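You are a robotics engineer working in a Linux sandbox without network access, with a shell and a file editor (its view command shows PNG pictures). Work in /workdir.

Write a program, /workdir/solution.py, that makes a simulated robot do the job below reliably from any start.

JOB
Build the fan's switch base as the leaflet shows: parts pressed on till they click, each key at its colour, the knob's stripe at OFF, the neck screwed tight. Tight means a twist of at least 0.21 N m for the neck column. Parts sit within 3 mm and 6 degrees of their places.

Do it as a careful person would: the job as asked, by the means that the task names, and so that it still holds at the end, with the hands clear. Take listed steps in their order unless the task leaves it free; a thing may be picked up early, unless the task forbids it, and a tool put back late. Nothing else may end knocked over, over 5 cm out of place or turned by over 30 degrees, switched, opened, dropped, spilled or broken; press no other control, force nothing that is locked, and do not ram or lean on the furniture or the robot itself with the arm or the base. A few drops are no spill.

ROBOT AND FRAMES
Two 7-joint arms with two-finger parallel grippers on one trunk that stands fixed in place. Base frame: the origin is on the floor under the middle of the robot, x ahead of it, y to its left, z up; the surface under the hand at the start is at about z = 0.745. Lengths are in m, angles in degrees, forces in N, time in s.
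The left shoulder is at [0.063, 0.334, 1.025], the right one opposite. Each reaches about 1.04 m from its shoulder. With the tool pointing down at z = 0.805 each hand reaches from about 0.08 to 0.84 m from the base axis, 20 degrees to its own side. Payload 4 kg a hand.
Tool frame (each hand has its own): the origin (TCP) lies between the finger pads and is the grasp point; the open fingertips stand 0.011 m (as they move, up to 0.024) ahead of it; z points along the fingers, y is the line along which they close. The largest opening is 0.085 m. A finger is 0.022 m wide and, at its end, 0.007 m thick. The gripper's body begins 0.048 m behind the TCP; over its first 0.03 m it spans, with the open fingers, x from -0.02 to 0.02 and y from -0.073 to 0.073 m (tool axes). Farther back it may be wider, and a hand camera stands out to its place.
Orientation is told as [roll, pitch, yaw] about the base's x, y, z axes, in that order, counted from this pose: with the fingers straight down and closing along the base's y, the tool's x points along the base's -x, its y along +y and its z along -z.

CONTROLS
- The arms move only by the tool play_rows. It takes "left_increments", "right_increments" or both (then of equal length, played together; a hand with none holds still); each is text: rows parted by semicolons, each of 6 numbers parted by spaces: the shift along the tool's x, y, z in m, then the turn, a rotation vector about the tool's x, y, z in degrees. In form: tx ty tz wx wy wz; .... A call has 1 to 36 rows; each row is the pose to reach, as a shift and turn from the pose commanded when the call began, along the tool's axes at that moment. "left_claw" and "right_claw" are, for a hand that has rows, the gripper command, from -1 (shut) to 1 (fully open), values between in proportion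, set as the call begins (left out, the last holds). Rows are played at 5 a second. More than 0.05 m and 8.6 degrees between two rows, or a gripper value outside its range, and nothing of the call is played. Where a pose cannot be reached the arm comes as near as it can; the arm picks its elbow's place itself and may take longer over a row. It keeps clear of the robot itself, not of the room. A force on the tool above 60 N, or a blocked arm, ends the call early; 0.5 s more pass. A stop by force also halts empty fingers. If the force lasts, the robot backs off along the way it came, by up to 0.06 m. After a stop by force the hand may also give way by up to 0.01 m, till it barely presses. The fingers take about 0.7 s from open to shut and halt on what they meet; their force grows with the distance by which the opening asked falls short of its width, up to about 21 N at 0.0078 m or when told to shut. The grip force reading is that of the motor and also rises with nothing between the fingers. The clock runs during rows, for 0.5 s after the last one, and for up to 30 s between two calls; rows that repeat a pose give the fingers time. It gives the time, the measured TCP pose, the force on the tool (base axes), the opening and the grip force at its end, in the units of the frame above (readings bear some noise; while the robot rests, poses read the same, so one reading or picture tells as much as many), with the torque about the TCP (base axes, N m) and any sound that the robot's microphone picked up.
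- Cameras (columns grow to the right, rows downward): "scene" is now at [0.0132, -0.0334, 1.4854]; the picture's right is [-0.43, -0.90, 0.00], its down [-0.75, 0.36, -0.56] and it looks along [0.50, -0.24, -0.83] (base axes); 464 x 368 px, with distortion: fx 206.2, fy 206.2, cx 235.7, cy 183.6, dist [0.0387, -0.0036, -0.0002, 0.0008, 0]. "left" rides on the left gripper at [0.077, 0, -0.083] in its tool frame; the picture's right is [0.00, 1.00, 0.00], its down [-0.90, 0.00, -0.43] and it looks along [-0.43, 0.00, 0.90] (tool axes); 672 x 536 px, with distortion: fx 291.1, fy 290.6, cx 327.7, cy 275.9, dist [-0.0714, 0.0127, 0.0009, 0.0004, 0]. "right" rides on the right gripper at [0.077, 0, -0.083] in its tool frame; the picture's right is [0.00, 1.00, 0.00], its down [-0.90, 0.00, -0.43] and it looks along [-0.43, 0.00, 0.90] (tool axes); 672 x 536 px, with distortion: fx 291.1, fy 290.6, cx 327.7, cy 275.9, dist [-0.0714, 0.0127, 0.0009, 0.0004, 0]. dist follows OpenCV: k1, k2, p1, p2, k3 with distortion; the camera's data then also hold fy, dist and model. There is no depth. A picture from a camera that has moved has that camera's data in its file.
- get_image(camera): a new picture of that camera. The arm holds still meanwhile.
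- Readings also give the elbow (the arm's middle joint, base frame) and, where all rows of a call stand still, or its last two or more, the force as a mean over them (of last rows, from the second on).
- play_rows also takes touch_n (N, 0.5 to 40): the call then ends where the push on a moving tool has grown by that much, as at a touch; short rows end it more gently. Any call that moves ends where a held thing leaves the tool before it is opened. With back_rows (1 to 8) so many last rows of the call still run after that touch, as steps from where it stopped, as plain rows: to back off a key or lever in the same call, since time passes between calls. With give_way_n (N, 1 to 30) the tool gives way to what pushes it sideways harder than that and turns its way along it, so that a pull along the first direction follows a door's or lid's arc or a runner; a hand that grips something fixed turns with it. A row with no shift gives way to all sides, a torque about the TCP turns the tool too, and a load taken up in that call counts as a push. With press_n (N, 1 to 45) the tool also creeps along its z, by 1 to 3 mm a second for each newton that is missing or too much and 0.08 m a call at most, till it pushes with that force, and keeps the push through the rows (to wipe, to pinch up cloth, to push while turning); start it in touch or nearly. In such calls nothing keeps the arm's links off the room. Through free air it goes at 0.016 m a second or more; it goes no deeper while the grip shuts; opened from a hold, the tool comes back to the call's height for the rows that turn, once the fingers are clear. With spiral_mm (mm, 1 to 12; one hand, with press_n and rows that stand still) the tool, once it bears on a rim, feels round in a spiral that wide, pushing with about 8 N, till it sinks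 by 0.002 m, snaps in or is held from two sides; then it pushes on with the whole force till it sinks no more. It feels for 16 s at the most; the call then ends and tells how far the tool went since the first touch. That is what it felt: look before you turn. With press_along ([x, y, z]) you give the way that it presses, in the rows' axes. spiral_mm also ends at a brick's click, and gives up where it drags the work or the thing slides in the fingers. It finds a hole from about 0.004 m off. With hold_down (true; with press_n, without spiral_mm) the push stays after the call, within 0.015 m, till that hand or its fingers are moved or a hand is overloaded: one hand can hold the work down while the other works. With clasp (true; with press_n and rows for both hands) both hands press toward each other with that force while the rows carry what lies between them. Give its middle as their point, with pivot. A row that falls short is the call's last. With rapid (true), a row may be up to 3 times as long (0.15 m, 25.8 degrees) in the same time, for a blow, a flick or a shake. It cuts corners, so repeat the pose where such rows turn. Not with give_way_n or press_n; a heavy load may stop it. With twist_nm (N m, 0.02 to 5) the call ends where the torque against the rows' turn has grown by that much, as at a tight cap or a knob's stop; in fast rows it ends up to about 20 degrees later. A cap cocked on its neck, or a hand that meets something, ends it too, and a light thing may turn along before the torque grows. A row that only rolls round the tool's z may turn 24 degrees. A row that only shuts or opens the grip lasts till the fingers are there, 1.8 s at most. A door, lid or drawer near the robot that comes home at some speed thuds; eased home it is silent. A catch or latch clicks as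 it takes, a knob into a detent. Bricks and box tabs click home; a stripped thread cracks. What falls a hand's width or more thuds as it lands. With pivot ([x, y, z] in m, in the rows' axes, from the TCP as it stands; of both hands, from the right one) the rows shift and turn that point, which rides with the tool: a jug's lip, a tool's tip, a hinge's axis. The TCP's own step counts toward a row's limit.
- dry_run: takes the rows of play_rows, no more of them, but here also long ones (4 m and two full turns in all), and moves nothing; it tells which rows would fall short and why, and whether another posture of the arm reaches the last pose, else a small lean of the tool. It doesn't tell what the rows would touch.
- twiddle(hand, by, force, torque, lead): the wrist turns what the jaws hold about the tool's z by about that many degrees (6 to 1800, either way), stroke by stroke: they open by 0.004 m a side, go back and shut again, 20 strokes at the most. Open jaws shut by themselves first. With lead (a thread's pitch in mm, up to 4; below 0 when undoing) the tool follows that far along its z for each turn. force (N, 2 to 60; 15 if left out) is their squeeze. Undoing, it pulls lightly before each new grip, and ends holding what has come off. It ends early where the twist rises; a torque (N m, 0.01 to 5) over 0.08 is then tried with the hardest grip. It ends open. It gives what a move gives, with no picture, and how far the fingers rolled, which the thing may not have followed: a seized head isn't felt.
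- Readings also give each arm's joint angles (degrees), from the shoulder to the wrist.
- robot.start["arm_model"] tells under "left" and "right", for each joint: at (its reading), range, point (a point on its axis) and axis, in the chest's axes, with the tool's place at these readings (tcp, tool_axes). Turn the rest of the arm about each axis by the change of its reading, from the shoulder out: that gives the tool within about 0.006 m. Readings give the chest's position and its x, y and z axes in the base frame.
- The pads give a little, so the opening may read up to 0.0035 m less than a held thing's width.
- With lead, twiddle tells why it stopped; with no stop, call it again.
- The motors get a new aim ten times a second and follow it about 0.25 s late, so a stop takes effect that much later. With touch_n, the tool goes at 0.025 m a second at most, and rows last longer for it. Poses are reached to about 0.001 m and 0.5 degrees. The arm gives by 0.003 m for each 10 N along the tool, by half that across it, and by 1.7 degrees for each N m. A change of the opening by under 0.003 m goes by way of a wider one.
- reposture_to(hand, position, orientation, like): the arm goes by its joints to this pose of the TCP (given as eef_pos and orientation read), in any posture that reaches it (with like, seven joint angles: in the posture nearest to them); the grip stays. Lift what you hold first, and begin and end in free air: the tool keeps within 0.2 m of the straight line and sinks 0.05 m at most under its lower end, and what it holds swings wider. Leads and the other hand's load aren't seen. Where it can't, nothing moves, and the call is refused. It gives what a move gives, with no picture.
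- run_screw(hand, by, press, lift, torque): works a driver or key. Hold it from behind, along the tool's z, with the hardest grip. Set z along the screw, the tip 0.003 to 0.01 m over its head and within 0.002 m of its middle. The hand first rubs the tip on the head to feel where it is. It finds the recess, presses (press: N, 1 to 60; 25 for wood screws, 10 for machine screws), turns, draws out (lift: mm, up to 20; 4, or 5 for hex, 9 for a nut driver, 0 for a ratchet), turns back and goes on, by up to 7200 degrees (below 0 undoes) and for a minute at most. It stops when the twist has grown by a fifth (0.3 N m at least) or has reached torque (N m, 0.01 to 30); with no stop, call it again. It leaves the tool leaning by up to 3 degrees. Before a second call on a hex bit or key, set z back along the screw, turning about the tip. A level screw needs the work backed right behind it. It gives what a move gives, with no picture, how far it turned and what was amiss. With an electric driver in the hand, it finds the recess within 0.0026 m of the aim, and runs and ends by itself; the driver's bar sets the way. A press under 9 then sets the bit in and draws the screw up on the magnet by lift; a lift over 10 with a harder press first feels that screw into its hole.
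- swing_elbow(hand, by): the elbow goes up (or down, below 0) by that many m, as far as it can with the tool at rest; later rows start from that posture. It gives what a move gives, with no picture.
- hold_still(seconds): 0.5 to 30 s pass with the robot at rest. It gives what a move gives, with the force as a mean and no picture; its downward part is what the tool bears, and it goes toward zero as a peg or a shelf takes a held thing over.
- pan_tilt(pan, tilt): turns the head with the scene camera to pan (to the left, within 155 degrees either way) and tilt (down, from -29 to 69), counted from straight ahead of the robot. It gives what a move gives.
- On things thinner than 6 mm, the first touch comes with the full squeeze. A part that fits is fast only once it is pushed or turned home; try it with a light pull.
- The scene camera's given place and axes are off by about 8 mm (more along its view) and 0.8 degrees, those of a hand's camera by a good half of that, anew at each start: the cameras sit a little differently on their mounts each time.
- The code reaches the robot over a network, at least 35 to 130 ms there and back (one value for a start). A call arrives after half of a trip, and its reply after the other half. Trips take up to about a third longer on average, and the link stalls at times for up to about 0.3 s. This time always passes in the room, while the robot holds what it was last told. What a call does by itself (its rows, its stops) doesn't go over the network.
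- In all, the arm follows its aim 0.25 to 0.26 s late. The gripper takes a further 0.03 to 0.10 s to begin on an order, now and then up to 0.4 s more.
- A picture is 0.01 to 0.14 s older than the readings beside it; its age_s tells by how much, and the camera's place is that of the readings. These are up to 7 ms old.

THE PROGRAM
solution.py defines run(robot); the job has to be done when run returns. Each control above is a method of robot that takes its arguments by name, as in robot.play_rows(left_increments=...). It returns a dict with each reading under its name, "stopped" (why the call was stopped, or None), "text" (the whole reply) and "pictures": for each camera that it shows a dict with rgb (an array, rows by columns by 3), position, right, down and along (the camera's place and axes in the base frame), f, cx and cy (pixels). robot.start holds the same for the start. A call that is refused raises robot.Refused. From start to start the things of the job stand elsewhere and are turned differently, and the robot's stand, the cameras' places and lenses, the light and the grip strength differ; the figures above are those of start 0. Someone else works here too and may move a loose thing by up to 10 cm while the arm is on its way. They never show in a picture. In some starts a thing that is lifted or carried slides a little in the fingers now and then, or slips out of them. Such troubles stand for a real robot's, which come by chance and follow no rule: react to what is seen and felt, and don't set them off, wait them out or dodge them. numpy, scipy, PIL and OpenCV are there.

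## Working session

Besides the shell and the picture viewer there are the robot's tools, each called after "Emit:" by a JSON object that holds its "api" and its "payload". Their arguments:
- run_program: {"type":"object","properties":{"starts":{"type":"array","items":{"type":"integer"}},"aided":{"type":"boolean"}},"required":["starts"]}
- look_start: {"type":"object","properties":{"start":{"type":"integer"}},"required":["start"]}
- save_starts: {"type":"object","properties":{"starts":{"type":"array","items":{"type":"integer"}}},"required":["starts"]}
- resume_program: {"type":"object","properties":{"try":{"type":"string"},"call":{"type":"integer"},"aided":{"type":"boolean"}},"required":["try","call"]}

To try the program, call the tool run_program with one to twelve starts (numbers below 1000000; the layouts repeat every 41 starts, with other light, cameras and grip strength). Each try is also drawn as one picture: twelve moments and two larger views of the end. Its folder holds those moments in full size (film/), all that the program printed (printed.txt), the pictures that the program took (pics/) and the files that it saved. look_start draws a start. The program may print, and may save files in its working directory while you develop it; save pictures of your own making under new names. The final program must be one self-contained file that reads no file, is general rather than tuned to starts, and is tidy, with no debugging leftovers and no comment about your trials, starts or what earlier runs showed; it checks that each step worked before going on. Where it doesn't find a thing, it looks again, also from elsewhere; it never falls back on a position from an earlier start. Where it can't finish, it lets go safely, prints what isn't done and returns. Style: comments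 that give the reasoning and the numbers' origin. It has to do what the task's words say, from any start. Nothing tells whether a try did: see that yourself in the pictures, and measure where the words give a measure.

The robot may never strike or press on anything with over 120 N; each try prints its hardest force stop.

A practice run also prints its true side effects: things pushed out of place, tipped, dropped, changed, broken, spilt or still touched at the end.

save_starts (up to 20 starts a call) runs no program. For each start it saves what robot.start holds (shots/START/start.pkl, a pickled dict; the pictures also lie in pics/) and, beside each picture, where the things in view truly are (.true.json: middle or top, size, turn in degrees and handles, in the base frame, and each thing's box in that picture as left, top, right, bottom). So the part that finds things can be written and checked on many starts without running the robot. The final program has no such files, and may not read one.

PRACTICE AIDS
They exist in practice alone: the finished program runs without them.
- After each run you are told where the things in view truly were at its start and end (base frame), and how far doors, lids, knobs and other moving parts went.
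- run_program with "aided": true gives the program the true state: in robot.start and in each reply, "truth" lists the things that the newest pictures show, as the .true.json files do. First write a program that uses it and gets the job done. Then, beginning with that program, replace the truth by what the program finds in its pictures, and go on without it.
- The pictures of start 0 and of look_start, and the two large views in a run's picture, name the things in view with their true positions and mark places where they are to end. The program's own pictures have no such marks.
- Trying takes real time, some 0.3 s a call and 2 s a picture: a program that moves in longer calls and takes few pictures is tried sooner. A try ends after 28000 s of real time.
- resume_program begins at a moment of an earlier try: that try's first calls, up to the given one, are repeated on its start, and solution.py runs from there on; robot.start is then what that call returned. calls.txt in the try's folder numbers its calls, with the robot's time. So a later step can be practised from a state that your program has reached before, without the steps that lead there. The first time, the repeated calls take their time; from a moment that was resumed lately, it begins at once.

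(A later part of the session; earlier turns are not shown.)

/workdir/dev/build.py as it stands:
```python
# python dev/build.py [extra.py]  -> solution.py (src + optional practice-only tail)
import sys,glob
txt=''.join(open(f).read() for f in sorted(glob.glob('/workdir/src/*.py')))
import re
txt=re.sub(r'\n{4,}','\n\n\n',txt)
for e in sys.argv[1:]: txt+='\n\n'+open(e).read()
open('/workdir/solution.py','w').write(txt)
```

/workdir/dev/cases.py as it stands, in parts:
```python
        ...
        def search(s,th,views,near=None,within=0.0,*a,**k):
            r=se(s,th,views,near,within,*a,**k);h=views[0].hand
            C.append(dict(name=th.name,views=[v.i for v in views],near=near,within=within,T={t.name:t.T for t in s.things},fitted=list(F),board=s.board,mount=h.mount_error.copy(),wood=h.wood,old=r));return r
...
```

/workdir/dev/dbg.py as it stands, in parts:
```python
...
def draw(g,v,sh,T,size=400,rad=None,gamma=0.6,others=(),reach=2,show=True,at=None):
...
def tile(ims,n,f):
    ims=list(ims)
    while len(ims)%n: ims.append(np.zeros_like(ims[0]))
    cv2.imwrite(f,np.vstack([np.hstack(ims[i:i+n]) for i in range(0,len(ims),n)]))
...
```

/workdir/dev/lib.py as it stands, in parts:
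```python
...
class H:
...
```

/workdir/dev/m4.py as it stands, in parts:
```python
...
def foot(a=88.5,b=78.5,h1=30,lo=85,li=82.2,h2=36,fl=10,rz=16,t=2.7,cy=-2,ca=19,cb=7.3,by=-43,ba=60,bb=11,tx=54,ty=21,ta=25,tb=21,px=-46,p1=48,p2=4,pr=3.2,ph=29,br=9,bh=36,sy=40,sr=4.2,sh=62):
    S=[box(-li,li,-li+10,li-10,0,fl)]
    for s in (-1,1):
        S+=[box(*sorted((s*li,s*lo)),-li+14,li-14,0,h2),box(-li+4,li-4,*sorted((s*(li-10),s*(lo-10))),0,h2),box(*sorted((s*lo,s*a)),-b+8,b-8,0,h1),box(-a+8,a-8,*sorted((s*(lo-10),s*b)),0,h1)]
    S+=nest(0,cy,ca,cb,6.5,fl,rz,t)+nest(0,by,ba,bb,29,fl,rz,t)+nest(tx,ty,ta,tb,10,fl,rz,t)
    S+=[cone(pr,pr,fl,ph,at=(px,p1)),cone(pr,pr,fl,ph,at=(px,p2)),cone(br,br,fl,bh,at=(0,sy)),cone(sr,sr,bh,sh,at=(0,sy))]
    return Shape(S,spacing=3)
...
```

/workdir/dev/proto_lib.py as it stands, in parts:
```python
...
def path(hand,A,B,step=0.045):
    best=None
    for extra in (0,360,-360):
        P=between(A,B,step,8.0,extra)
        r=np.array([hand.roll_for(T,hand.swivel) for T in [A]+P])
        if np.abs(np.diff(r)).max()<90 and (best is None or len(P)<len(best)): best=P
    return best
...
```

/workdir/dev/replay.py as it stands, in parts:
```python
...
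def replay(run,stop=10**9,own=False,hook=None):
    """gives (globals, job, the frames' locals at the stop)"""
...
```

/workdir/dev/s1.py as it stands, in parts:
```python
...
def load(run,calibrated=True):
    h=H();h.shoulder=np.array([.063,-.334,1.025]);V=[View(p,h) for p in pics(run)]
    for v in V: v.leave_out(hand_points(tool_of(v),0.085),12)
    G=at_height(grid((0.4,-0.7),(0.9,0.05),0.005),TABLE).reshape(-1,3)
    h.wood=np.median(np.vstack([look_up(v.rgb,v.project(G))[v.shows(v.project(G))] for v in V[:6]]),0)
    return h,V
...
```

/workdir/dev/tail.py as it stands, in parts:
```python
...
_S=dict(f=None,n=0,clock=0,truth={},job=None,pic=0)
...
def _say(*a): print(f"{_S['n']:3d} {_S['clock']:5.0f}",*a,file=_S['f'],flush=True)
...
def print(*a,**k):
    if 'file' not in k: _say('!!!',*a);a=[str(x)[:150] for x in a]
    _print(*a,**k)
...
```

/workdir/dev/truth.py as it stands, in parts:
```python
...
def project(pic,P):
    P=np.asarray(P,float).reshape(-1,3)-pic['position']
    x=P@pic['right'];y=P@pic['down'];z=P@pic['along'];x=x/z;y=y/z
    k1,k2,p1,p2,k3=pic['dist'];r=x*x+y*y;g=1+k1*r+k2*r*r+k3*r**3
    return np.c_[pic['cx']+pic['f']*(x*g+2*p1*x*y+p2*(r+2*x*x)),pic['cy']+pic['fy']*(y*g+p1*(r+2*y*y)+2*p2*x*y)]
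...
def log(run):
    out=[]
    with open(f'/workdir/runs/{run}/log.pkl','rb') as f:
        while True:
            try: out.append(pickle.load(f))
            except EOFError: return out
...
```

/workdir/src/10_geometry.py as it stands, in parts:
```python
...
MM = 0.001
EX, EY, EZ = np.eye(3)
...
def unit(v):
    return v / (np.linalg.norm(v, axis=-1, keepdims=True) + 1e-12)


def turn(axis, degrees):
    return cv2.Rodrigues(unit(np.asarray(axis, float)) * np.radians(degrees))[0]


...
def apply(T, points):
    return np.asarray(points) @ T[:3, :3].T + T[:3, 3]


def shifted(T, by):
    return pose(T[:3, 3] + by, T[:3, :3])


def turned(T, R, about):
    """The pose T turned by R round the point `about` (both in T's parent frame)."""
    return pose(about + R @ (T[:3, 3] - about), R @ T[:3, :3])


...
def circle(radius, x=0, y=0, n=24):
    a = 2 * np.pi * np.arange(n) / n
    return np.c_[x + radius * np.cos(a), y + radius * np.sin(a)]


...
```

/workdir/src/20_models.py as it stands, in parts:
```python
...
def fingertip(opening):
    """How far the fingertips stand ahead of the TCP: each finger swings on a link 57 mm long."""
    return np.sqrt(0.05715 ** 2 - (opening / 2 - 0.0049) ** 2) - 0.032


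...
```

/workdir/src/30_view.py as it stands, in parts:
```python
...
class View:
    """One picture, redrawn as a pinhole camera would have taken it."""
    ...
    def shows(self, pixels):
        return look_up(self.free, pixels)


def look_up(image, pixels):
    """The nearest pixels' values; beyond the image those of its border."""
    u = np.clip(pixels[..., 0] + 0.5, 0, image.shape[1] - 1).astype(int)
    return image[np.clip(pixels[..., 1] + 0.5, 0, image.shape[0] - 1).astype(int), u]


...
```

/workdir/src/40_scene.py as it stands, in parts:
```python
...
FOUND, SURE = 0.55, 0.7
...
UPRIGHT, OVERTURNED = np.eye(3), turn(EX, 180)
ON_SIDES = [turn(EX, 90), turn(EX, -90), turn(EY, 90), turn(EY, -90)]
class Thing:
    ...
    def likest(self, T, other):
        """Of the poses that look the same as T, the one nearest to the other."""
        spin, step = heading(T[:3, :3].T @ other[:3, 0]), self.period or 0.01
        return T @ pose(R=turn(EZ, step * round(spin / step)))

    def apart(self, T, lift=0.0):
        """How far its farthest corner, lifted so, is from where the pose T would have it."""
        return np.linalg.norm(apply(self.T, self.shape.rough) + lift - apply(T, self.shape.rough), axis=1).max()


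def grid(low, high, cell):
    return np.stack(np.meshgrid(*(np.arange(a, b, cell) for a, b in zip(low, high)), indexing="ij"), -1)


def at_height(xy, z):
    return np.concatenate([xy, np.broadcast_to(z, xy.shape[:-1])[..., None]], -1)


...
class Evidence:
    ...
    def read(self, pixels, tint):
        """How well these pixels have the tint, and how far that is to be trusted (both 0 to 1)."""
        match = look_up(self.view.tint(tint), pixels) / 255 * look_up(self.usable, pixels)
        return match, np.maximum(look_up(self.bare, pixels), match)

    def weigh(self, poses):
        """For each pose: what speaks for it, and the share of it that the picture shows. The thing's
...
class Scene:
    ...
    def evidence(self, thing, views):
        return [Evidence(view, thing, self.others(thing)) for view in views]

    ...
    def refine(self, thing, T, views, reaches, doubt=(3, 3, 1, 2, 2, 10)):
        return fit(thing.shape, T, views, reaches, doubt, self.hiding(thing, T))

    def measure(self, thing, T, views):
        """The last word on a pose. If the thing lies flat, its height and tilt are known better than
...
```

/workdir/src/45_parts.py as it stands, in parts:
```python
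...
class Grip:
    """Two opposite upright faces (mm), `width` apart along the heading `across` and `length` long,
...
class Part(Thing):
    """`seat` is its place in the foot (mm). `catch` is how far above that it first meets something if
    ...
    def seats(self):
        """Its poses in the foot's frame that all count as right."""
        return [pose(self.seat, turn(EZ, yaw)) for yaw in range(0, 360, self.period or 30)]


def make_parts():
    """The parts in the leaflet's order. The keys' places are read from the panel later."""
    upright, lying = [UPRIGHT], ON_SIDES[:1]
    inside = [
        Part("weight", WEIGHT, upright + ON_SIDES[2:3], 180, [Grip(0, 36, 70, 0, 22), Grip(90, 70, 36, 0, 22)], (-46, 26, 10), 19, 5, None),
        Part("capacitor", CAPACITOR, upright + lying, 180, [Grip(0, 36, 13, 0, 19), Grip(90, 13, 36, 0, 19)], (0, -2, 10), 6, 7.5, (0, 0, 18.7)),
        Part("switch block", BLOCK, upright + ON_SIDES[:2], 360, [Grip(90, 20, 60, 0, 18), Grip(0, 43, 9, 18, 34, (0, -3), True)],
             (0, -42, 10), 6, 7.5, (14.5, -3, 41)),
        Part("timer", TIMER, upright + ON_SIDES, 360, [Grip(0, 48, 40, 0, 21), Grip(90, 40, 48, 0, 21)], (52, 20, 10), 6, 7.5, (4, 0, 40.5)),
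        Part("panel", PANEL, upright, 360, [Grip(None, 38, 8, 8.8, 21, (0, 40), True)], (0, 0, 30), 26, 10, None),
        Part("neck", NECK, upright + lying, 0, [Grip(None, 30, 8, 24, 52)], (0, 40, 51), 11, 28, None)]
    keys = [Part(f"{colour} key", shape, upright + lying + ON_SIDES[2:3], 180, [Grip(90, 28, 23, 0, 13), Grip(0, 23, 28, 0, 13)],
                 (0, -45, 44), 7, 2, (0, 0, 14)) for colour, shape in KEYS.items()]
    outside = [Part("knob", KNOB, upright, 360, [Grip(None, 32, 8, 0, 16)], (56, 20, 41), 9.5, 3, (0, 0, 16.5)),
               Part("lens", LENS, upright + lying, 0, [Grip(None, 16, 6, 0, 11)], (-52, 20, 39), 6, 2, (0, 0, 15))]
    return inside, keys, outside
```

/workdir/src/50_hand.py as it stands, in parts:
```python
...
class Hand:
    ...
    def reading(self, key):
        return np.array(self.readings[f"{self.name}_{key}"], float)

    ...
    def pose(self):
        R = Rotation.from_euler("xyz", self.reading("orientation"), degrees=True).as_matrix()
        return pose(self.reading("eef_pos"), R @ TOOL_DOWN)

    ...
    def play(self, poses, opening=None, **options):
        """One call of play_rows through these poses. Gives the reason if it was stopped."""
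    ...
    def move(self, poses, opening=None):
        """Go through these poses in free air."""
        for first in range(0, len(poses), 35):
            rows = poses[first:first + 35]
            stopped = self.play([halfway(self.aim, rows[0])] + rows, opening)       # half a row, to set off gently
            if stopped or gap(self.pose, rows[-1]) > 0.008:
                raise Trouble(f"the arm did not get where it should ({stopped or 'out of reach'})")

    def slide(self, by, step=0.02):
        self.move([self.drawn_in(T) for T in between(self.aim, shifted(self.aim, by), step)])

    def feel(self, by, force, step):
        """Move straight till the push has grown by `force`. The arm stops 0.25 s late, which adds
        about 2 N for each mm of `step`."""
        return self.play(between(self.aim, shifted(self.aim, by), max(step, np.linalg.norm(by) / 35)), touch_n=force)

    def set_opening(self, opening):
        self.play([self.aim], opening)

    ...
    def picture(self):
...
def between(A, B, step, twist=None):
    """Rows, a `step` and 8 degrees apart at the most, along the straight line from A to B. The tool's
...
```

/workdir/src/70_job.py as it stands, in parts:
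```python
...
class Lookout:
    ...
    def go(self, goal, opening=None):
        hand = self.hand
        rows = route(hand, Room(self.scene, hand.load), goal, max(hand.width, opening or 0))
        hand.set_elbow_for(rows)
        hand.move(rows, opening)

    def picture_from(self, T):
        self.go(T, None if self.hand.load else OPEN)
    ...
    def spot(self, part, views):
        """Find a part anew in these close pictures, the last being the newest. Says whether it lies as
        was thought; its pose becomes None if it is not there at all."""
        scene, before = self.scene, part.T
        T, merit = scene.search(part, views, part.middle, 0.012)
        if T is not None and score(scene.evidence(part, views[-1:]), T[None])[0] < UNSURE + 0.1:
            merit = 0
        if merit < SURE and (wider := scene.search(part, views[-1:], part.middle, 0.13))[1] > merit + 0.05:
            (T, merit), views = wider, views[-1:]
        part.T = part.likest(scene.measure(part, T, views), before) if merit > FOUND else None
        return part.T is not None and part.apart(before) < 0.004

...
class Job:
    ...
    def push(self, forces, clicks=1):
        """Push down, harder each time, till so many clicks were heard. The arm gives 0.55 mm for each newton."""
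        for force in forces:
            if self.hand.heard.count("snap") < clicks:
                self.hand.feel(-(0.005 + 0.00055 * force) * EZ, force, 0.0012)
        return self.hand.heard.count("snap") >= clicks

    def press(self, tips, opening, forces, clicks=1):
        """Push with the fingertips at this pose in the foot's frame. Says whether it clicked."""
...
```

```bash
cd /workdir; dev/L 021_start67 176 192 200; dev/L 024_start67 0 999 220
```

```text
177 440 x4 p=[454.6 -545.4 805.2] F=[-0.1 -0.1 0.9] w=27.9 sw=8 
177 440 -- seat
178 446 x23 p=[569.1 -235.7 845.1] F=[0.5 0. -0.4] w=27.9 sw=13 
179 446 hold ok=True n=41 moved [0. 0. 0.] [0. 0. 0.] at [569. -235.9 821.3] yaw -90.2 tilt 0 | ERR [-0. 0.1 0.3] dyaw -0.2 tt 2
179 446 foot share 0.64 at [613.5 -280.4 821.5] yaw -89.9 tilt 0 | ERR [0.5 -0.4 0. ] dyaw 0.1 tt 0
180 448 x4 {'touch_n': 1.5} p=[569.3 -237.4 841. ] F=[-0.2 0. -0.9] w=27.9 sw=13 
181 450 x19 {'touch_n': 1.5} p=[568.5 -236.5 835.3] F=[-1.1 -0.2 -0.5] w=27.9 sw=11 TOUCH row 8 
182 458 x4 {'press_n': 4, 'spiral_mm': 3} p=[567.4 -237.4 830.6] F=[-0.3 0.8 0.7] w=27.9 sw=13 stopped in row 4 (right hand): it sank and bears again, or is held from two sides; the commanded pose is 
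182 458 sink True off [-1. -0.6 1.8]
182 458 -- finish
183 459 x1 {'claw': -0.01} p=[567.4 -237.4 830.5] F=[0.7 0.6 0.1] w=41.8 sw=13 
184 460 x4 p=[567.2 -237.5 860.6] F=[-0.4 0. 0.9] w=41.8 sw=13 
185 460 foot share 0.59 at [613.1 -280.2 821.5] yaw -89.9 tilt 0 | ERR [0.1 -0.2 0. ] dyaw 0.1 tt 0
185 460 inspect ok apart 1.2 at [567.6 -237.8 805. ] yaw -90.1 tilt 0 | ERR [-0.4 -0.8 -1. ] dyaw -0.1 tt 0
186 465 x14 p=[567.9 -280.7 866.6] F=[0.1 0.2 0.3] w=41.8 sw=-2 
187 466 x4 {'claw': -0.47} p=[568. -280. 865.1] F=[-0.1 0.2 -0.2] w=22.7 sw=-2 
188 468 x4 p=[568.1 -280.1 842.3] F=[-0.2 -0.3 -0.1] w=23.2 sw=-3 
189 470 x12 {'touch_n': 1.5} p=[568.6 -280.3 836. ] F=[-0.1 0. 0.3] w=23.2 sw=-2 TOUCH row 8 
190 472 x10 {'touch_n': 12} p=[568.9 -280.2 835.9] F=[-1.2 0.6 1.4] w=23.2 sw=-2 TOUCH row 7 
191 474 x12 {'touch_n': 16} p=[568.9 -280.2 835.9] F=[-0.6 -0.1 1. ] w=23.2 sw=-2 TOUCH row 10 
192 477 x14 {'touch_n': 20} p=[568.6 -280.4 836. ] F=[-1.7 -0.1 1.9] w=23.2 sw=-2 TOUCH row 12 
192 477 Traceback (most recent call last):
181 452 x19 {'touch_n': 1.5} p=[569. -237. 835.9] F=[-0.5 0.6 -0.5] w=27.9 sw=12 TOUCH row 7 
181 452 >> touch ' ' F [-0.5 0.6 -0.5] tq [0.03, 0.0, -0.02] off [0.3 -0. 7.1]
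182 455 x4 {'press_n': 4, 'spiral_mm': 3} p=[568.4 -236.7 830.5] F=[-0.6 0.1 1.7] w=27.9 sw=12 stopped in row 4 (right hand): it sank and bears again, or is held from two sides; the commanded pose is now t 
182 455 >> spiral ' ' F [-0.6 0.1 1.7] tq [0.03, 0.04, 0.01] off [-0.3 0.3 1.7]
183 456 x1 {'claw': -0.01} p=[568.4 -236.7 829.5] F=[-0.1 -0.3 -0.2] w=42.0 sw=13 
184 457 x4 p=[568.8 -236.9 860.8] F=[0.7 -0.5 0.1] w=42.0 sw=12 
186 458 x4 p=[568.9 -294.2 855.1] F=[0.2 -1. -0.3] w=42.0 sw=13 
187 461 x8 {'touch_n': 4} p=[568.8 -294.8 824.5] F=[-0.3 -0.5 0.3] w=42.0 sw=13 
188 462 x1 {'claw': -1.0} p=[568.4 -294.8 824.7] F=[-1.2 0. -0.2] w=27.9 sw=13 
188 462 >> gripped ' ' F [-1.2 0. -0.2] tq [0.02, 0.05, 0.02] off [-0.3 -57.8 -4.1]
189 464 x10 {'touch_n': 12} p=[568.4 -294.8 824.7] F=[-0.4 1. 0.1] w=27.9 sw=13 TOUCH row 7 
189 464 >> push 12 ' ' F [-0.4 1. 0.1] tq [-0.01, 0.04, 0.03] off [-0.3 -57.8 -4.1]
190 465 x10 {'touch_n': 2.5} p=[568.4 -294.8 824.7] F=[-0.8 1.4 -0.4] w=27.9 sw=13 TOUCH row 4 
190 465 >> lift ' ' F [-0.8 1.4 -0.4] tq [-0.01, 0.05, 0.06] off [-0.3 -57.8 -4.1]
191 465 [('key switch', [0.571, -0.28, 0.785], 0), ('speed key', [0.569, -0.236, 0.806], 0), ('speed key', [0.568, -0.265, 0.805], 0), ('speed key', [0.568, -0.294, 0.805], 0), ('speed key', [0.507, -0.466, 0.761], 0)]
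192 467 x15 {'touch_n': 8} p=[568.5 -294.8 824.7] F=[-0.7 0.1 0.6] w=27.9 sw=13 TOUCH row 7 
192 467 >> push 8 ' ' F [-0.7 0.1 0.6] tq [0.01, 0.06, 0.05] off [-0.2 -57.8 -4.1]
193 469 x10 {'touch_n': 14} p=[568.5 -294.8 824.7] F=[-1.2 0.7 0.8] w=27.9 sw=13 TOUCH row 7 
193 469 >> push 14 ' ' F [-1.2 0.7 0.8] tq [-0.04, 0.06, 0.09] off [-0.2 -57.8 -4.1]
194 470 x1 {'claw': -0.01} p=[569.3 -295.3 824.5] F=[-0.8 -0.2 -0.9] w=42.6 sw=13 
195 471 x4 p=[568.5 -295.3 859.7] F=[-0.4 -0.2 -0.5] w=41.9 sw=12 
197 473 x3 p=[565.4 -323.7 860.7] F=[-0.1 -0.7 0. ] w=42.5 sw=13 
198 474 x4 {'claw': -1.0} p=[565.3 -324.5 857.7] F=[-0.9 0.7 -0.2] w=0.2 sw=12 
199 476 x4 p=[565.3 -323.8 836.3] F=[0.2 0.4 0.7] w=0.2 sw=12 
200 478 x12 {'touch_n': 1.5} p=[565.3 -323.4 828.9] F=[-0.4 1. 0.2] w=0.2 sw=13 TOUCH row 9 
201 479 x7 {'touch_n': 6} p=[565.7 -323.5 828.9] F=[0.1 0.6 0.4] w=0.2 sw=13 TOUCH row 4 
202 481 x10 {'touch_n': 12} p=[565.5 -323.5 828.8] F=[-0.1 0.3 1.7] w=0.2 sw=13 TOUCH row 7 
203 484 x14 {'touch_n': 20} p=[566.1 -323.9 828.9] F=[0.1 -0.1 0.9] w=0.2 sw=13 TOUCH row 11 
203 484 push False
204 485 x4 p=[565.6 -323.5 863.8] F=[1.1 0.6 -0.5] w=0.2 sw=13 
204 485 >> bare stem ' ' F [1.1 0.6 -0.5] tq [0.0, -0.01, 0.0] off [-3.1 -86.5 35. ]
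205 485 -- withdraw
206 489 x15 {'claw': 1.0} p=[462.6 -455.5 1024.7] F=[0. -0.1 -0.6] w=85.2 sw=-0 
206 489 !!! Not fitted: red key, blue key, knob, lens.
```

```bash
cd /workdir; python - <<'EOF'
import re
p='src/45_parts.py';s=open(p).read()
s=s.replace('''        return [pose(self.seat, turn(EZ, yaw)) for yaw in range(0, 360, self.period or 30)]

''','''        return [pose(self.seat, turn(EZ, yaw)) for yaw in range(0, 360, self.period or 30)]

    def right_way_round(self, T, views):
        """A pose that fits its outline, with what the outline cannot tell put right."""
        return self.likest(T, self.T)


class Key(Part):
    """A key's two ends have much the same outline, but the socket shows as a dark spot in one of them."""

    def right_way_round(self, T, views):
        votes = 0.1 * T[:3, 2] @ self.T[:3, 2]          # if neither end shows, it lies as was thought
        for view, (z, out) in itertools.product(views, ((0.0, -1), (self.shape.hi[2], 1))):
            facing = out * T[:3, 2] @ unit(view.pose[:3, 3] - apply(T, z * EZ))
            spot, ring = (view.project(apply(T, at_height(xy * MM, z))) for xy in (grid((-4.5, -3), (5, 4), 1.5).reshape(-1, 2), circle(8.5)))
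            if facing > 0.4 and view.shows(ring).all():
                light = view.rgb.sum(2) + 30.0
                socket = np.percentile(look_up(light, spot), 20) < 0.9 * np.percentile(look_up(light, ring), 25)
                votes += facing * (-out if socket else out)
        return self.likest(T if votes > 0 else T @ turned(np.eye(4), OVERTURNED, self.shape.middle), self.T)

''')
s=s.replace('''    keys = [Part(f"{colour} key", shape, upright + lying + ON_SIDES[2:3], 180, [Grip(90, 28, 23, 0, 13), Grip(0, 23, 28, 0, 13)],
                 (0, -45, 44)''','''    keys = [Key(f"{colour} key", shape, upright + lying + ON_SIDES[2:3], 180, [Grip(90, 28, 23, 0, 13), Grip(0, 23, 28, 0, 13)],
                (0, -45, 44)''')
open(p,'w').write(s)
p='src/70_job.py';s=open(p).read()
s=s.replace('''        part.T = part.likest(scene.measure(part, T, views), before) if merit > FOUND else None''','''        part.T = part.right_way_round(scene.measure(part, T, views), views) if merit > FOUND else None''')
s=s.replace('''        for force in forces:
            if self.hand.heard.count("snap") < clicks:
                self.hand.feel(-(0.005 + 0.00055 * force) * EZ, force, 0.0012)
        return self.hand.heard.count("snap") >= clicks''','''        hand = self.hand
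        for force in forces:
            more = force - max(hand.reading("force")[2], 0)         # a call that ran out of rows leaves its push on
            if hand.heard.count("snap") < clicks and more > 1:
                hand.feel(-(0.005 + 0.00055 * more) * EZ, more, 0.0012)
        return hand.heard.count("snap") >= clicks''')
open(p,'w').write(s)
EOF
cat > /tmp/sock2.py <<'EOF'
import sys;sys.path.insert(0,'/workdir/dev')
from lib import *
import pickle
D=pickle.load(open('/tmp/keys72.pkl','rb'))
K={k.name:k for k in make_parts()[1]}
for name,T,rgb,P,f,c,free,call in D:
    v=View.__new__(View);v.hand=H();v.told=P;v.f=f;v.centre=c;v.rgb=rgb;v.free=free
    k=K[name];k.T=T
    for T2 in (T,T@turned(np.eye(4),OVERTURNED,k.shape.middle)):
        R=k.right_way_round(T2,[v]);print(name,call,'flip' if R[:3,2]@T[:3,2]<0 else 'same',end=' | ')
    print()
EOF
python /tmp/sock2.py
cat > /tmp/exp3.py <<'EOF'
def _rest(j):
    h=j.hand;A=h.aim.copy();F=j.foot.T;seat_z=0.8288
    def tell(w): _say('   >>',w,repr(h.heard),'F',h.reading('force'),'tq',np.round(h.reading('ft_torque'),2).tolist(),'off',(h.pose[:3,3]-[*A[:2,3],seat_z])*1000);h.heard=''
    def tr(): h.picture();_say([(t['name'][:10],t['centre'],t['tilt']) for t in _S['truth'] if 'key' in t['name']])
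    tr()
    T=pose(apply(F,[0.0145,-0.045,0.0465+fingertip(0.028)]),A[:3,:3])
    h.move(between(h.aim,shifted(T,0.03*EZ),0.02));h.play(between(h.aim,T,0.004),touch_n=4);h.set_opening(0);tell('gripped')
    h.feel(-0.012*EZ,12,0.0012);tell('push 12')
    h.feel(0.005*EZ,2.5,0.0005);tell('lift');tr()
    h.feel(-0.012*EZ,8,0.0008);tell('push 8')
    h.feel(-0.012*EZ,14,0.0012);tell('push 14')
    h.feel(0.005*EZ,2.5,0.0005);tell('lift');tr()
    h.feel(-0.012*EZ,8,0.0008);tell('push 8')
    h.set_opening(0.042);h.slide(0.035*EZ,0.012);tr()
    j.press(pose((0.0435,-0.048,0.051),F[:3,:3].T@A[:3,:3]),0.0,(6,12,20));tell('bare stem');tr()
EOF
python - <<'EOF'
import sys;sys.path.insert(0,'/workdir/dev')
from truth import log
L=log('021_start67')
for i in range(178,193):
    n,k,r,t=L[i];print(i,n,r.get('heard'),(r.get('stopped') or '')[:200])
EOF
sed -n 180,188p runs/021_start67/calls.txt | cut -c1-150; cd dev; python state.py 021_start67 185 /tmp/exp3.py
```

```text
white key 154 same | white key 154 same | 
white key 156 same | white key 156 same | 
yellow key 170 same | yellow key 170 same | 
yellow key 172 same | yellow key 172 same | 
yellow key 184 same | yellow key 184 same | 
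yellow key 186 same | yellow key 186 same | 
red key 200 same | red key 200 same | 
red key 202 flip | red key 202 flip | 
red key 214 flip | red key 214 flip | 
red key 216 flip | red key 216 flip | 
red key 244 flip | red key 244 flip | 
red key 246 flip | red key 246 flip | 
red key 274 flip | red key 274 flip | 
red key 276 flip | red key 276 flip | 
178 play_rows None 
179 get_image None 
180 play_rows None 
181 play_rows None stopped in row 8 (right hand): the force on the tool changed by as much as was asked; the commanded pose now lies on the row's line, as far along as the tool got
182 play_rows pop stopped in row 4 (right hand): it sank and bears again, or is held from two sides; the commanded pose is now the measured one
183 play_rows None 
184 play_rows None 
185 get_image None 
186 play_rows None 
187 play_rows None 
188 play_rows None 
189 play_rows None stopped in row 8 (right hand): the force on the tool changed by as much as was asked; the commanded pose now lies on the row's line, as far along as the tool got
190 play_rows None stopped in row 7 (right hand): the force on the tool changed by as much as was asked; the commanded pose now lies on the row's line, as far along as the tool got
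191 play_rows None stopped in row 10 (right hand): the force on the tool changed by as much as was asked; the commanded pose now lies on the row's line, as far along as the tool got
192 play_rows None stopped in row 12 (right hand): the force on the tool changed by as much as was asked; the commanded pose now lies on the row's line, as far along as the tool got
180 448.0 s play_rows
181 450.2 s play_rows
182 457.9 s play_rows
183 458.9 s play_rows
184 460.2 s play_rows
185 460.3 s get_image
186 464.7 s play_rows
187 466.0 s play_rows
188 467.5 s play_rows
stopped: End('end')
['weight', 'capacitor', 'switch block', 'timer', 'panel', 'neck', 'white key', 'yellow key']
```

Emit:
{"api": "resume_program", "payload": {"try": "021_start67", "call": 185, "aided": true}}

```text
start 67: the program ran to its end; ended at 494 s after 23 calls; force stops 0; side effects: none; picture: runs/025_start67/film.png
truly, at the start (base frame, m): iron ballast weight middle [0.561, 0.107, 0.756], turned 93.0 degrees; top panel middle [0.66, -0.551, 0.764], turned -91.0 degrees; capacitor middle [0.786, -0.026, 0.757], turned 100.0 degrees; key switch block middle [0.554, -0.017, 0.774], turned 148.0 degrees; clockwork timer middle [0.641, -0.12, 0.774], turned -103.0 degrees; neck column middle [0.442, -0.007, 0.787], turned -121.0 degrees; speed key middle [0.465, -0.546, 0.758], turned -69.0 degrees; speed key middle [0.653, -0.407, 0.761], turned 4.0 degrees; speed key middle [0.401, -0.504, 0.752], turned 77.0 degrees; speed key middle [0.507, -0.466, 0.761], turned 101.0 degrees; timer knob middle [0.493, -0.12, 0.762], turned -120.0 degrees; lamp lens middle [0.422, -0.276, 0.753], turned -82.0 degrees; desk fan foot middle [0.613, -0.28, 0.785], turned -90.0 degrees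; switch parts board middle [0.613, -0.28, 0.749], turned -90.0 degrees; yellow t-shirt middle [0.561, 0.258, 0.777], its own corners (two of the hem, then the upper outer ends) [[0.54, 0.315, 0.746], [0.587, 0.265, 0.746], [0.551, 0.152, 0.749], [0.525, 0.23, 0.746]], the middle of its top edge [0.528, 0.243, 0.804], 18% lying open
truly, at the end (base frame, m): top panel middle [0.614, -0.28, 0.794], turned -90.0 degrees; key switch block middle [0.571, -0.28, 0.785], turned -90.0 degrees; clockwork timer middle [0.633, -0.332, 0.785], turned -90.0 degrees; neck column middle [0.653, -0.28, 0.847], turned 179.0 degrees; speed key middle [0.568, -0.236, 0.806], turned 90.0 degrees; speed key middle [0.568, -0.265, 0.805], turned 90.0 degrees; speed key middle [0.568, -0.294, 0.805], turned 91.0 degrees; speed key middle [0.507, -0.466, 0.761], turned 101.0 degrees; timer knob middle [0.493, -0.12, 0.762], turned -120.0 degrees; lamp lens middle [0.422, -0.276, 0.753], turned -82.0 degrees; desk fan foot middle [0.613, -0.28, 0.785], turned -90.0 degrees; switch parts board middle [0.613, -0.28, 0.749], turned -90.0 degrees; yellow t-shirt middle [0.561, 0.258, 0.777], its own corners (two of the hem, then the upper outer ends) [[0.54, 0.315, 0.746], [0.587, 0.265, 0.746], [0.551, 0.152, 0.749], [0.525, 0.23, 0.746]], the middle of its top edge [0.528, 0.243, 0.804], 18% lying open
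Not fitted: red key, blue key, knob, lens.
```

```bash
cd /workdir; dev/L 025_start67 0 999 240
```

```text
186 0 [('key switch', [0.571, -0.28, 0.784], 0), ('speed key', [0.568, -0.237, 0.806], 0), ('speed key', [0.568, -0.266, 0.805], 0), ('speed key', [0.568, -0.295, 0.805], 0), ('speed key', [0.507, -0.466, 0.761], 0)]
187 463 x4 p=[567.7 -294.3 854.9] F=[0.8 -0.3 0.2] w=42.1 sw=13 rk=0.24 
188 465 x8 {'touch_n': 4} p=[568.4 -294.9 824.7] F=[0.2 0.3 0.1] w=42.1 sw=13 rk=0.24 
189 466 x1 {'claw': -1.0} p=[568.3 -294.8 824.7] F=[0. -0.3 -0.1] w=28.0 sw=13 rk=0.24 
189 466 >> gripped ' ' F [0. -0.3 -0.1] tq [0.0, -0.01, 0.01] off [1.1 -57.4 -4.1]
190 468 x10 {'touch_n': 12} p=[568.4 -294.8 824.7] F=[-0.4 -0.9 0.5] w=28.0 sw=13 rk=0.24 TOUCH row 7 
190 468 >> push 12 ' ' F [-0.4 -0.9 0.5] tq [0.05, 0.02, 0.0] off [1.2 -57.4 -4.1]
191 470 x10 {'touch_n': 2.5} p=[568.3 -294.4 826.7] F=[-0.1 -0.5 -0.7] w=28.0 sw=13 rk=0.24 TOUCH row 9 
191 470 >> lift ' ' F [-0.1 -0.5 -0.7] tq [0.0, 0.0, 0.04] off [1.1 -57. -2.1]
192 470 [('key switch', [0.571, -0.28, 0.786], 0), ('speed key', [0.568, -0.237, 0.808], 0), ('speed key', [0.568, -0.266, 0.807], 0), ('speed key', [0.568, -0.295, 0.807], 0), ('speed key', [0.507, -0.466, 0.761], 0)]
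193 472 x15 {'touch_n': 8} p=[568.4 -294.7 824.9] F=[-0.3 -0.8 -0.5] w=28.0 sw=13 rk=0.24 TOUCH row 6 
193 472 >> push 8 ' ' F [-0.3 -0.8 -0.5] tq [0.02, -0.01, 0.01] off [1.2 -57.3 -3.9]
194 475 x10 {'touch_n': 14} p=[568.5 -294.7 824.9] F=[-0.4 0. 0.3] w=28.0 sw=13 rk=0.24 TOUCH row 8 
194 475 >> push 14 ' ' F [-0.4 0. 0.3] tq [0.04, 0.04, 0.04] off [1.3 -57.3 -3.9]
195 477 x10 {'touch_n': 2.5} p=[568. -294.6 826.7] F=[-0.5 0.2 -0.6] w=28.0 sw=13 rk=0.24 TOUCH row 8 
195 477 >> lift ' ' F [-0.5 0.2 -0.6] tq [0.03, -0.01, 0.07] off [0.8 -57.2 -2.1]
196 477 [('key switch', [0.571, -0.28, 0.786], 0), ('speed key', [0.568, -0.237, 0.808], 0), ('speed key', [0.568, -0.266, 0.807], 0), ('speed key', [0.568, -0.295, 0.807], 0), ('speed key', [0.507, -0.466, 0.761], 0)]
197 479 x15 {'touch_n': 8} p=[568.2 -294.8 824.8] F=[-0.1 -0.1 1.7] w=28.0 sw=13 rk=0.24 TOUCH row 10 
197 479 >> push 8 ' ' F [-0.1 -0.1 1.7] tq [0.05, -0.01, 0.03] off [1. -57.4 -4. ]
198 480 x1 {'claw': -0.01} p=[568.2 -294.8 824.7] F=[-0.3 -0.1 -0.8] w=42.1 sw=13 rk=0.24 
199 482 x4 p=[567.5 -294.6 859.7] F=[0. -0.2 -1. ] w=42.1 sw=13 rk=0.24 
200 482 [('key switch', [0.571, -0.28, 0.784], 0), ('speed key', [0.569, -0.237, 0.806], 0), ('speed key', [0.568, -0.266, 0.805], 0), ('speed key', [0.568, -0.295, 0.805], 0), ('speed key', [0.507, -0.466, 0.761], 0)]
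201 483 x3 p=[564.1 -323.3 860.5] F=[-0.1 0.5 0.5] w=42.1 sw=13 rk=0.23 
202 484 x4 {'claw': -1.0} p=[564.8 -323.5 857.8] F=[-0.5 0.2 0.2] w=0.0 sw=13 rk=0.23 
203 486 x4 p=[564.8 -324.4 835.5] F=[0.4 -0.1 -0.7] w=0.0 sw=13 rk=0.23 
204 488 x12 {'touch_n': 1.5} p=[565. -324.9 828.8] F=[0. -0.1 1.1] w=0.0 sw=13 rk=0.23 TOUCH row 9 
205 489 x7 {'touch_n': np.float64(4.9)} p=[564.9 -324.5 828.9] F=[0.6 0. 0.5] w=0.0 sw=13 rk=0.23 TOUCH row 3 {'heard': 'snap'}
205 489 push True
206 491 x4 p=[565. -324.5 864.2] F=[0.1 -0.6 1.2] w=0.0 sw=13 rk=0.23 
206 491 >> bare stem ' snap ' F [0.1 -0.6 1.2] tq [0.02, 0.02, 0.02] off [-2.2 -87.1 35.4]
207 491 [('key switch', [0.571, -0.28, 0.785], 0), ('speed key', [0.568, -0.236, 0.806], 0), ('speed key', [0.568, -0.265, 0.805], 0), ('speed key', [0.568, -0.294, 0.805], 0), ('speed key', [0.507, -0.466, 0.761], 0)]
207 491 -- withdraw
208 494 x15 {'claw': 1.0} p=[462.7 -456. 1025.6] F=[-0.3 -0.1 0.8] w=85.3 sw=-1 rk=0.24 
208 494 !!! Not fitted: red key, blue key, knob, lens.
```

```bash
cd /workdir
cat > /tmp/exp3.py <<'EOF'
def _rest(j):
    h=j.hand;A=h.aim.copy();F=j.foot.T;seat_z=0.8288
    def tell(w): _say('   >>',w,repr(h.heard),'F',h.reading('force'),'tq',np.round(h.reading('ft_torque'),2).tolist(),'off',(h.pose[:3,3]-[*A[:2,3],seat_z])*1000);r=h.heard;h.heard='';return r
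    def tr(): h.picture();_say([(t['name'][:10],t['centre'],t['tilt']) for t in _S['truth'] if 'key' in t['name'] or 'foot' in t['name']])
    T=pose(apply(F,[0.0145,-0.045,0.0465+fingertip(0.028)]),A[:3,:3])
    h.move(between(h.aim,shifted(T,0.03*EZ),0.02));h.play(between(h.aim,T,0.004),touch_n=4);h.set_opening(0);tell('gripped')
    for f in (4,7,10,14):
        st=h.feel((0.003+0.00055*f)*EZ,f,0.0008);r=tell(f'lift {f}');tr()
        if 'pop' in r or not st: break
    h.feel(-0.014*EZ,2,0.0008);tell('push 2')
    h.feel(-0.012*EZ,6,0.0008);tell('push 6')
    h.feel(-0.012*EZ,12,0.0012);tell('push 12')
    h.set_opening(0.042);h.slide(0.035*EZ,0.012);tr()
EOF
cd dev; python state.py 021_start67 185 /tmp/exp3.py
```

```text
['weight', 'capacitor', 'switch block', 'timer', 'panel', 'neck', 'white key', 'yellow key']
```

Emit:
{"api": "resume_program", "payload": {"try": "021_start67", "call": 185, "aided": true}}

```text
start 67: the program ran to its end; ended at 483 s after 14 calls; force stops 0; side effects: none; picture: runs/026_start67/film.png
truly, at the start (base frame, m): iron ballast weight middle [0.561, 0.107, 0.756], turned 93.0 degrees; top panel middle [0.66, -0.551, 0.764], turned -91.0 degrees; capacitor middle [0.786, -0.026, 0.757], turned 100.0 degrees; key switch block middle [0.554, -0.017, 0.774], turned 148.0 degrees; clockwork timer middle [0.641, -0.12, 0.774], turned -103.0 degrees; neck column middle [0.442, -0.007, 0.787], turned -121.0 degrees; speed key middle [0.465, -0.546, 0.758], turned -69.0 degrees; speed key middle [0.653, -0.407, 0.761], turned 4.0 degrees; speed key middle [0.401, -0.504, 0.752], turned 77.0 degrees; speed key middle [0.507, -0.466, 0.761], turned 101.0 degrees; timer knob middle [0.493, -0.12, 0.762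], turned -120.0 degrees; lamp lens middle [0.422, -0.276, 0.753], turned -82.0 degrees; desk fan foot middle [0.613, -0.28, 0.785], turned -90.0 degrees; switch parts board middle [0.613, -0.28, 0.749], turned -90.0 degrees; yellow t-shirt middle [0.561, 0.258, 0.777], its own corners (two of the hem, then the upper outer ends) [[0.54, 0.315, 0.746], [0.587, 0.265, 0.746], [0.551, 0.152, 0.749], [0.525, 0.23, 0.746]], the middle of its top edge [0.528, 0.243, 0.804], 18% lying open
truly, at the end (base frame, m): top panel middle [0.614, -0.28, 0.794], turned -90.0 degrees; key switch block middle [0.571, -0.28, 0.785], turned -90.0 degrees; clockwork timer middle [0.633, -0.332, 0.785], turned -90.0 degrees; neck column middle [0.653, -0.28, 0.847], turned 179.0 degrees; speed key middle [0.568, -0.237, 0.806], turned 90.0 degrees; speed key middle [0.568, -0.265, 0.805], turned 90.0 degrees; speed key middle [0.568, -0.294, 0.805], turned 91.0 degrees; speed key middle [0.507, -0.466, 0.761], turned 101.0 degrees; timer knob middle [0.493, -0.12, 0.762], turned -120.0 degrees; lamp lens middle [0.422, -0.276, 0.753], turned -82.0 degrees; desk fan foot middle [0.613, -0.28, 0.785], turned -90.0 degrees; switch parts board middle [0.613, -0.28, 0.749], turned -90.0 degrees; yellow t-shirt middle [0.561, 0.258, 0.777], its own corners (two of the hem, then the upper outer ends) [[0.54, 0.315, 0.746], [0.587, 0.265, 0.746], [0.551, 0.152, 0.749], [0.525, 0.23, 0.746]], the middle of its top edge [0.528, 0.243, 0.804], 18% lying open
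Not fitted: red key, blue key, knob, lens.
```

```bash
cd /workdir; dev/L 026_start67 0 999 300
```

```text
186 463 x4 p=[568.3 -293.9 855.2] F=[0.5 0. -0.6] w=41.9 sw=13 rk=0.24 
187 465 x8 {'touch_n': 4} p=[567.8 -294.9 824.4] F=[-0.3 -0.2 0. ] w=41.9 sw=13 rk=0.24 
188 466 x1 {'claw': -1.0} p=[567.8 -294.7 824.4] F=[0.4 0.1 0.1] w=28.0 sw=13 rk=0.24 
188 466 >> gripped ' ' F [0.4 0.1 0.1] tq [-0.04, -0.01, -0.01] off [0.6 -57.3 -4.4]
189 468 x7 {'touch_n': 4} p=[568. -294.7 826.4] F=[0. 0.4 -1.4] w=28.0 sw=13 rk=0.24 TOUCH row 6 
189 468 >> lift 4 ' ' F [0. 0.4 -1.4] tq [0.0, -0.03, 0.0] off [0.8 -57.3 -2.4]
190 468 [('key switch', [0.571, -0.28, 0.786], 0), ('speed key', [0.568, -0.237, 0.808], 0), ('speed key', [0.568, -0.266, 0.807], 0), ('speed key', [0.568, -0.295, 0.807], 0), ('speed key', [0.507, -0.466, 0.761], 0), ('desk fan f', [0.613, -0.28, 0.785], 0)]
191 470 x9 {'touch_n': 7} p=[568.4 -294.7 833.4] F=[0.2 -0.3 0.2] w=28.0 sw=13 rk=0.24 {'heard': 'pop'}
191 470 >> lift 7 ' pop' F [0.2 -0.3 0.2] tq [0.02, 0.01, 0.0] off [1.2 -57.3 4.6]
192 470 [('key switch', [0.571, -0.28, 0.786], 0), ('speed key', [0.568, -0.237, 0.808], 0), ('speed key', [0.568, -0.266, 0.806], 0), ('speed key', [0.569, -0.295, 0.814], 0), ('speed key', [0.507, -0.466, 0.761], 0), ('desk fan f', [0.613, -0.28, 0.785], 0)]
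193 473 x18 {'touch_n': 2} p=[568.3 -294.6 825.9] F=[0. 0.4 0. ] w=28.0 sw=13 rk=0.24 TOUCH row 12 {'heard': 'snap'}
193 473 >> push 2 ' snap' F [0. 0.4 0. ] tq [0.0, -0.02, 0.01] off [1.1 -57.2 -2.9]
194 475 x15 {'touch_n': 6} p=[568.7 -294.5 825.8] F=[-0.2 0.4 0.6] w=28.0 sw=13 rk=0.24 TOUCH row 7 
194 475 >> push 6 ' ' F [-0.2 0.4 0.6] tq [0.01, 0.02, 0.03] off [1.5 -57.1 -3. ]
195 477 x10 {'touch_n': 12} p=[568.1 -294.5 824.6] F=[0. -0.2 2.2] w=28.0 sw=13 rk=0.24 TOUCH row 7 {'heard': 'snap'}
195 477 >> push 12 ' snap' F [0. -0.2 2.2] tq [0.02, 0.01, 0.02] off [0.9 -57.1 -4.2]
196 478 x1 {'claw': -0.01} p=[568.1 -294.5 824.6] F=[0.8 -0.5 0.4] w=42.4 sw=13 rk=0.24 
197 480 x4 p=[568.3 -295.3 860.8] F=[0.2 0.6 -0.1] w=42.1 sw=13 rk=0.24 
198 480 [('key switch', [0.571, -0.28, 0.785], 0), ('speed key', [0.568, -0.237, 0.806], 0), ('speed key', [0.568, -0.265, 0.805], 0), ('speed key', [0.568, -0.294, 0.805], 0), ('speed key', [0.507, -0.466, 0.761], 0), ('desk fan f', [0.613, -0.28, 0.785], 0)]
198 480 -- withdraw
199 483 x15 {'claw': 1.0} p=[461.5 -454. 1024.7] F=[-0.4 0. 0.4] w=85.0 sw=-1 rk=0.24 
199 483 !!! Not fitted: red key, blue key, knob, lens.
```

```bash
cd /workdir; cat > /tmp/insp.py <<'EOF'
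import sys;sys.path.insert(0,'/workdir/dev')
from dbg import *
import pickle
out=[]
for run in sys.argv[1:]:
    def hook(g):
        f=g['Job'].inspect
        def insp(j,part,seat):
            V=[];pic=j.hand.picture
            def picture(): v=pic();V.append(v);return v
            j.hand.picture=picture
            try: f(j,part,seat)
            finally:
                del j.hand.picture
                if V:
                    v=V[0];ev=j.scene.evidence(part,[v]);T=part.T
                    s=g['score'](ev,T[None])[0];gain,shown=ev[0].weigh(T[None])
                    sh=j.scene.refine(part,T,[v],(1.5,),(0,0,0,0,0,0))[1]
                    T2,m=j.scene.search(part,[v],part.middle,0.02)
                    print(run,g['_S']['n'],part.name,f'score {s:.2f} shown {shown[0]:.2f} edges {sh:.2f} apart {1000*part.apart(j.foot.T@seat):.1f} search {m:.2f}',flush=True)
                    ims.append(draw(g,v,part.shape,T,250,rad=max(0.035,part.shape.radius*1.2)))
        g['Job'].inspect=insp
    ims=[]
    replay(run,own=True,hook=hook)
    tile(ims,6,f'/tmp/insp_{run}.png')
EOF
(python /tmp/insp.py 021_start72 021_start67 > /tmp/o1 2>&1 &  python /tmp/insp.py 021_start66 019_start33 > /tmp/o2 2>&1; wait); cat /tmp/o1 /tmp/o2 | grep -v "^ \|Traceback"
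```

```text
021_start72 37 weight score 0.81 shown 0.88 edges 0.80 apart 0.5 search 0.81
021_start72 70 capacitor score 0.70 shown 0.70 edges 0.71 apart 1.2 search 0.70
021_start72 86 switch block score 0.76 shown 0.80 edges 0.69 apart 0.1 search 0.75
021_start72 104 timer score 0.87 shown 0.88 edges 0.82 apart 0.6 search 0.86
021_start72 122 panel score 0.79 shown 0.72 edges 0.77 apart 0.5 search 0.79
021_start72 150 neck score 0.35 shown 0.40 edges 0.59 apart 0.6 search 0.35
021_start72 168 white key score 0.35 shown 0.40 edges 0.62 apart 0.5 search 0.35
021_start72 198 yellow key score 0.75 shown 0.70 edges 0.80 apart 0.4 search 0.75
red key: the arm did not get where it should (stopped in row 10 (right hand): the arm was blocked (upper arm on something outside); the commanded pose
021_start72 318 red key score 0.42 shown 0.45 edges 0.31 apart 1.8 search 0.90
021_start72 333 blue key score 0.84 shown 0.81 edges 0.93 apart 0.4 search 0.84
TypeError: <lambda>() takes 3 positional arguments but 4 were given
stopped: TypeError('<lambda>() takes 3 positional arguments but 4 were given')
021_start67 38 weight score 0.83 shown 0.89 edges 0.76 apart 0.4 search 0.83
021_start67 66 capacitor score 0.71 shown 0.71 edges 0.60 apart 0.6 search 0.71
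021_start67 83 switch block score 0.77 shown 0.82 edges 0.65 apart 0.0 search 0.76
021_start67 99 timer score 0.87 shown 0.89 edges 0.64 apart 1.0 search 0.86
021_start67 118 panel score 0.76 shown 0.67 edges 0.64 apart 0.2 search 0.76
021_start67 134 neck score 0.35 shown 0.40 edges 0.67 apart 0.6 search 0.35
021_start67 153 white key score 0.35 shown 0.40 edges 0.44 apart 0.9 search 0.35
021_start67 169 yellow key score 0.78 shown 0.73 edges 0.76 apart 0.5 search 0.78
021_start67 185 red key score 0.76 shown 0.71 edges 0.63 apart 1.2 search 0.77
TypeError: <lambda>() takes 3 positional arguments but 4 were given
stopped: TypeError('<lambda>() takes 3 positional arguments but 4 were given')
021_start66 38 weight score 0.83 shown 0.88 edges 0.81 apart 0.5 search 0.83
021_start66 54 capacitor score 0.73 shown 0.73 edges 0.69 apart 0.3 search 0.72
021_start66 81 switch block score 0.77 shown 0.81 edges 0.68 apart 0.3 search 0.76
021_start66 98 timer score 0.87 shown 0.89 edges 0.70 apart 0.8 search 0.86
021_start66 115 panel score 0.79 shown 0.71 edges 0.82 apart 0.3 search 0.79
021_start66 156 neck score 0.35 shown 0.40 edges 0.62 apart 0.5 search 0.35
021_start66 186 white key score 0.35 shown 0.40 edges 0.65 apart 0.8 search 0.35
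021_start66 202 yellow key score 0.76 shown 0.71 edges 0.75 apart 1.3 search 0.77
021_start66 217 red key score 0.78 shown 0.74 edges 0.75 apart 1.1 search 0.79
021_start66 232 blue key score 0.76 shown 0.71 edges 0.77 apart 1.4 search 0.77
TypeError: <lambda>() takes 3 positional arguments but 4 were given
stopped: TypeError('<lambda>() takes 3 positional arguments but 4 were given')
weight: it slipped out of the fingers
019_start33 45 weight score 0.81 shown 0.87 edges 0.85 apart 0.5 search 0.88
capacitor: it is no longer where it was
capacitor: it is no longer where it was
019_start33 94 capacitor score 0.72 shown 0.71 edges 0.74 apart 0.2 search 0.80
019_start33 114 switch block score 0.77 shown 0.80 edges 0.72 apart 0.2 search 0.82
019_start33 131 timer score 0.87 shown 0.87 edges 0.79 apart 1.1 search 0.90
019_start33 147 panel score 0.78 shown 0.63 edges 0.83 apart 0.1 search 0.70
019_start33 162 neck score 0.35 shown 0.40 edges 0.62 apart 0.6 search 0.00
019_start33 181 white key score 0.35 shown 0.40 edges 0.55 apart 1.6 search 0.00
019_start33 203 yellow key score 0.75 shown 0.70 edges 0.68 apart 0.7 search 0.86
019_start33 218 red key score 0.77 shown 0.72 edges 0.89 apart 1.0 search 0.85
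019_start33 226 red key score 0.59 shown 0.52 edges 0.78 apart 1.6 search 0.74
019_start33 233 red key score 0.58 shown 0.51 edges 0.77 apart 1.7 search 0.75
019_start33 240 red key score 0.58 shown 0.51 edges 0.75 apart 1.8 search 0.74
red key: it does not click
red key: no place to look from
red key: no place to look from
red key: no place to look from
red key: no place to look from
red key: no place to look from
red key: no place to look from
red key: no place to look from
red key: no place to look from
stopped: Trouble('the red key could not be fitted')
```

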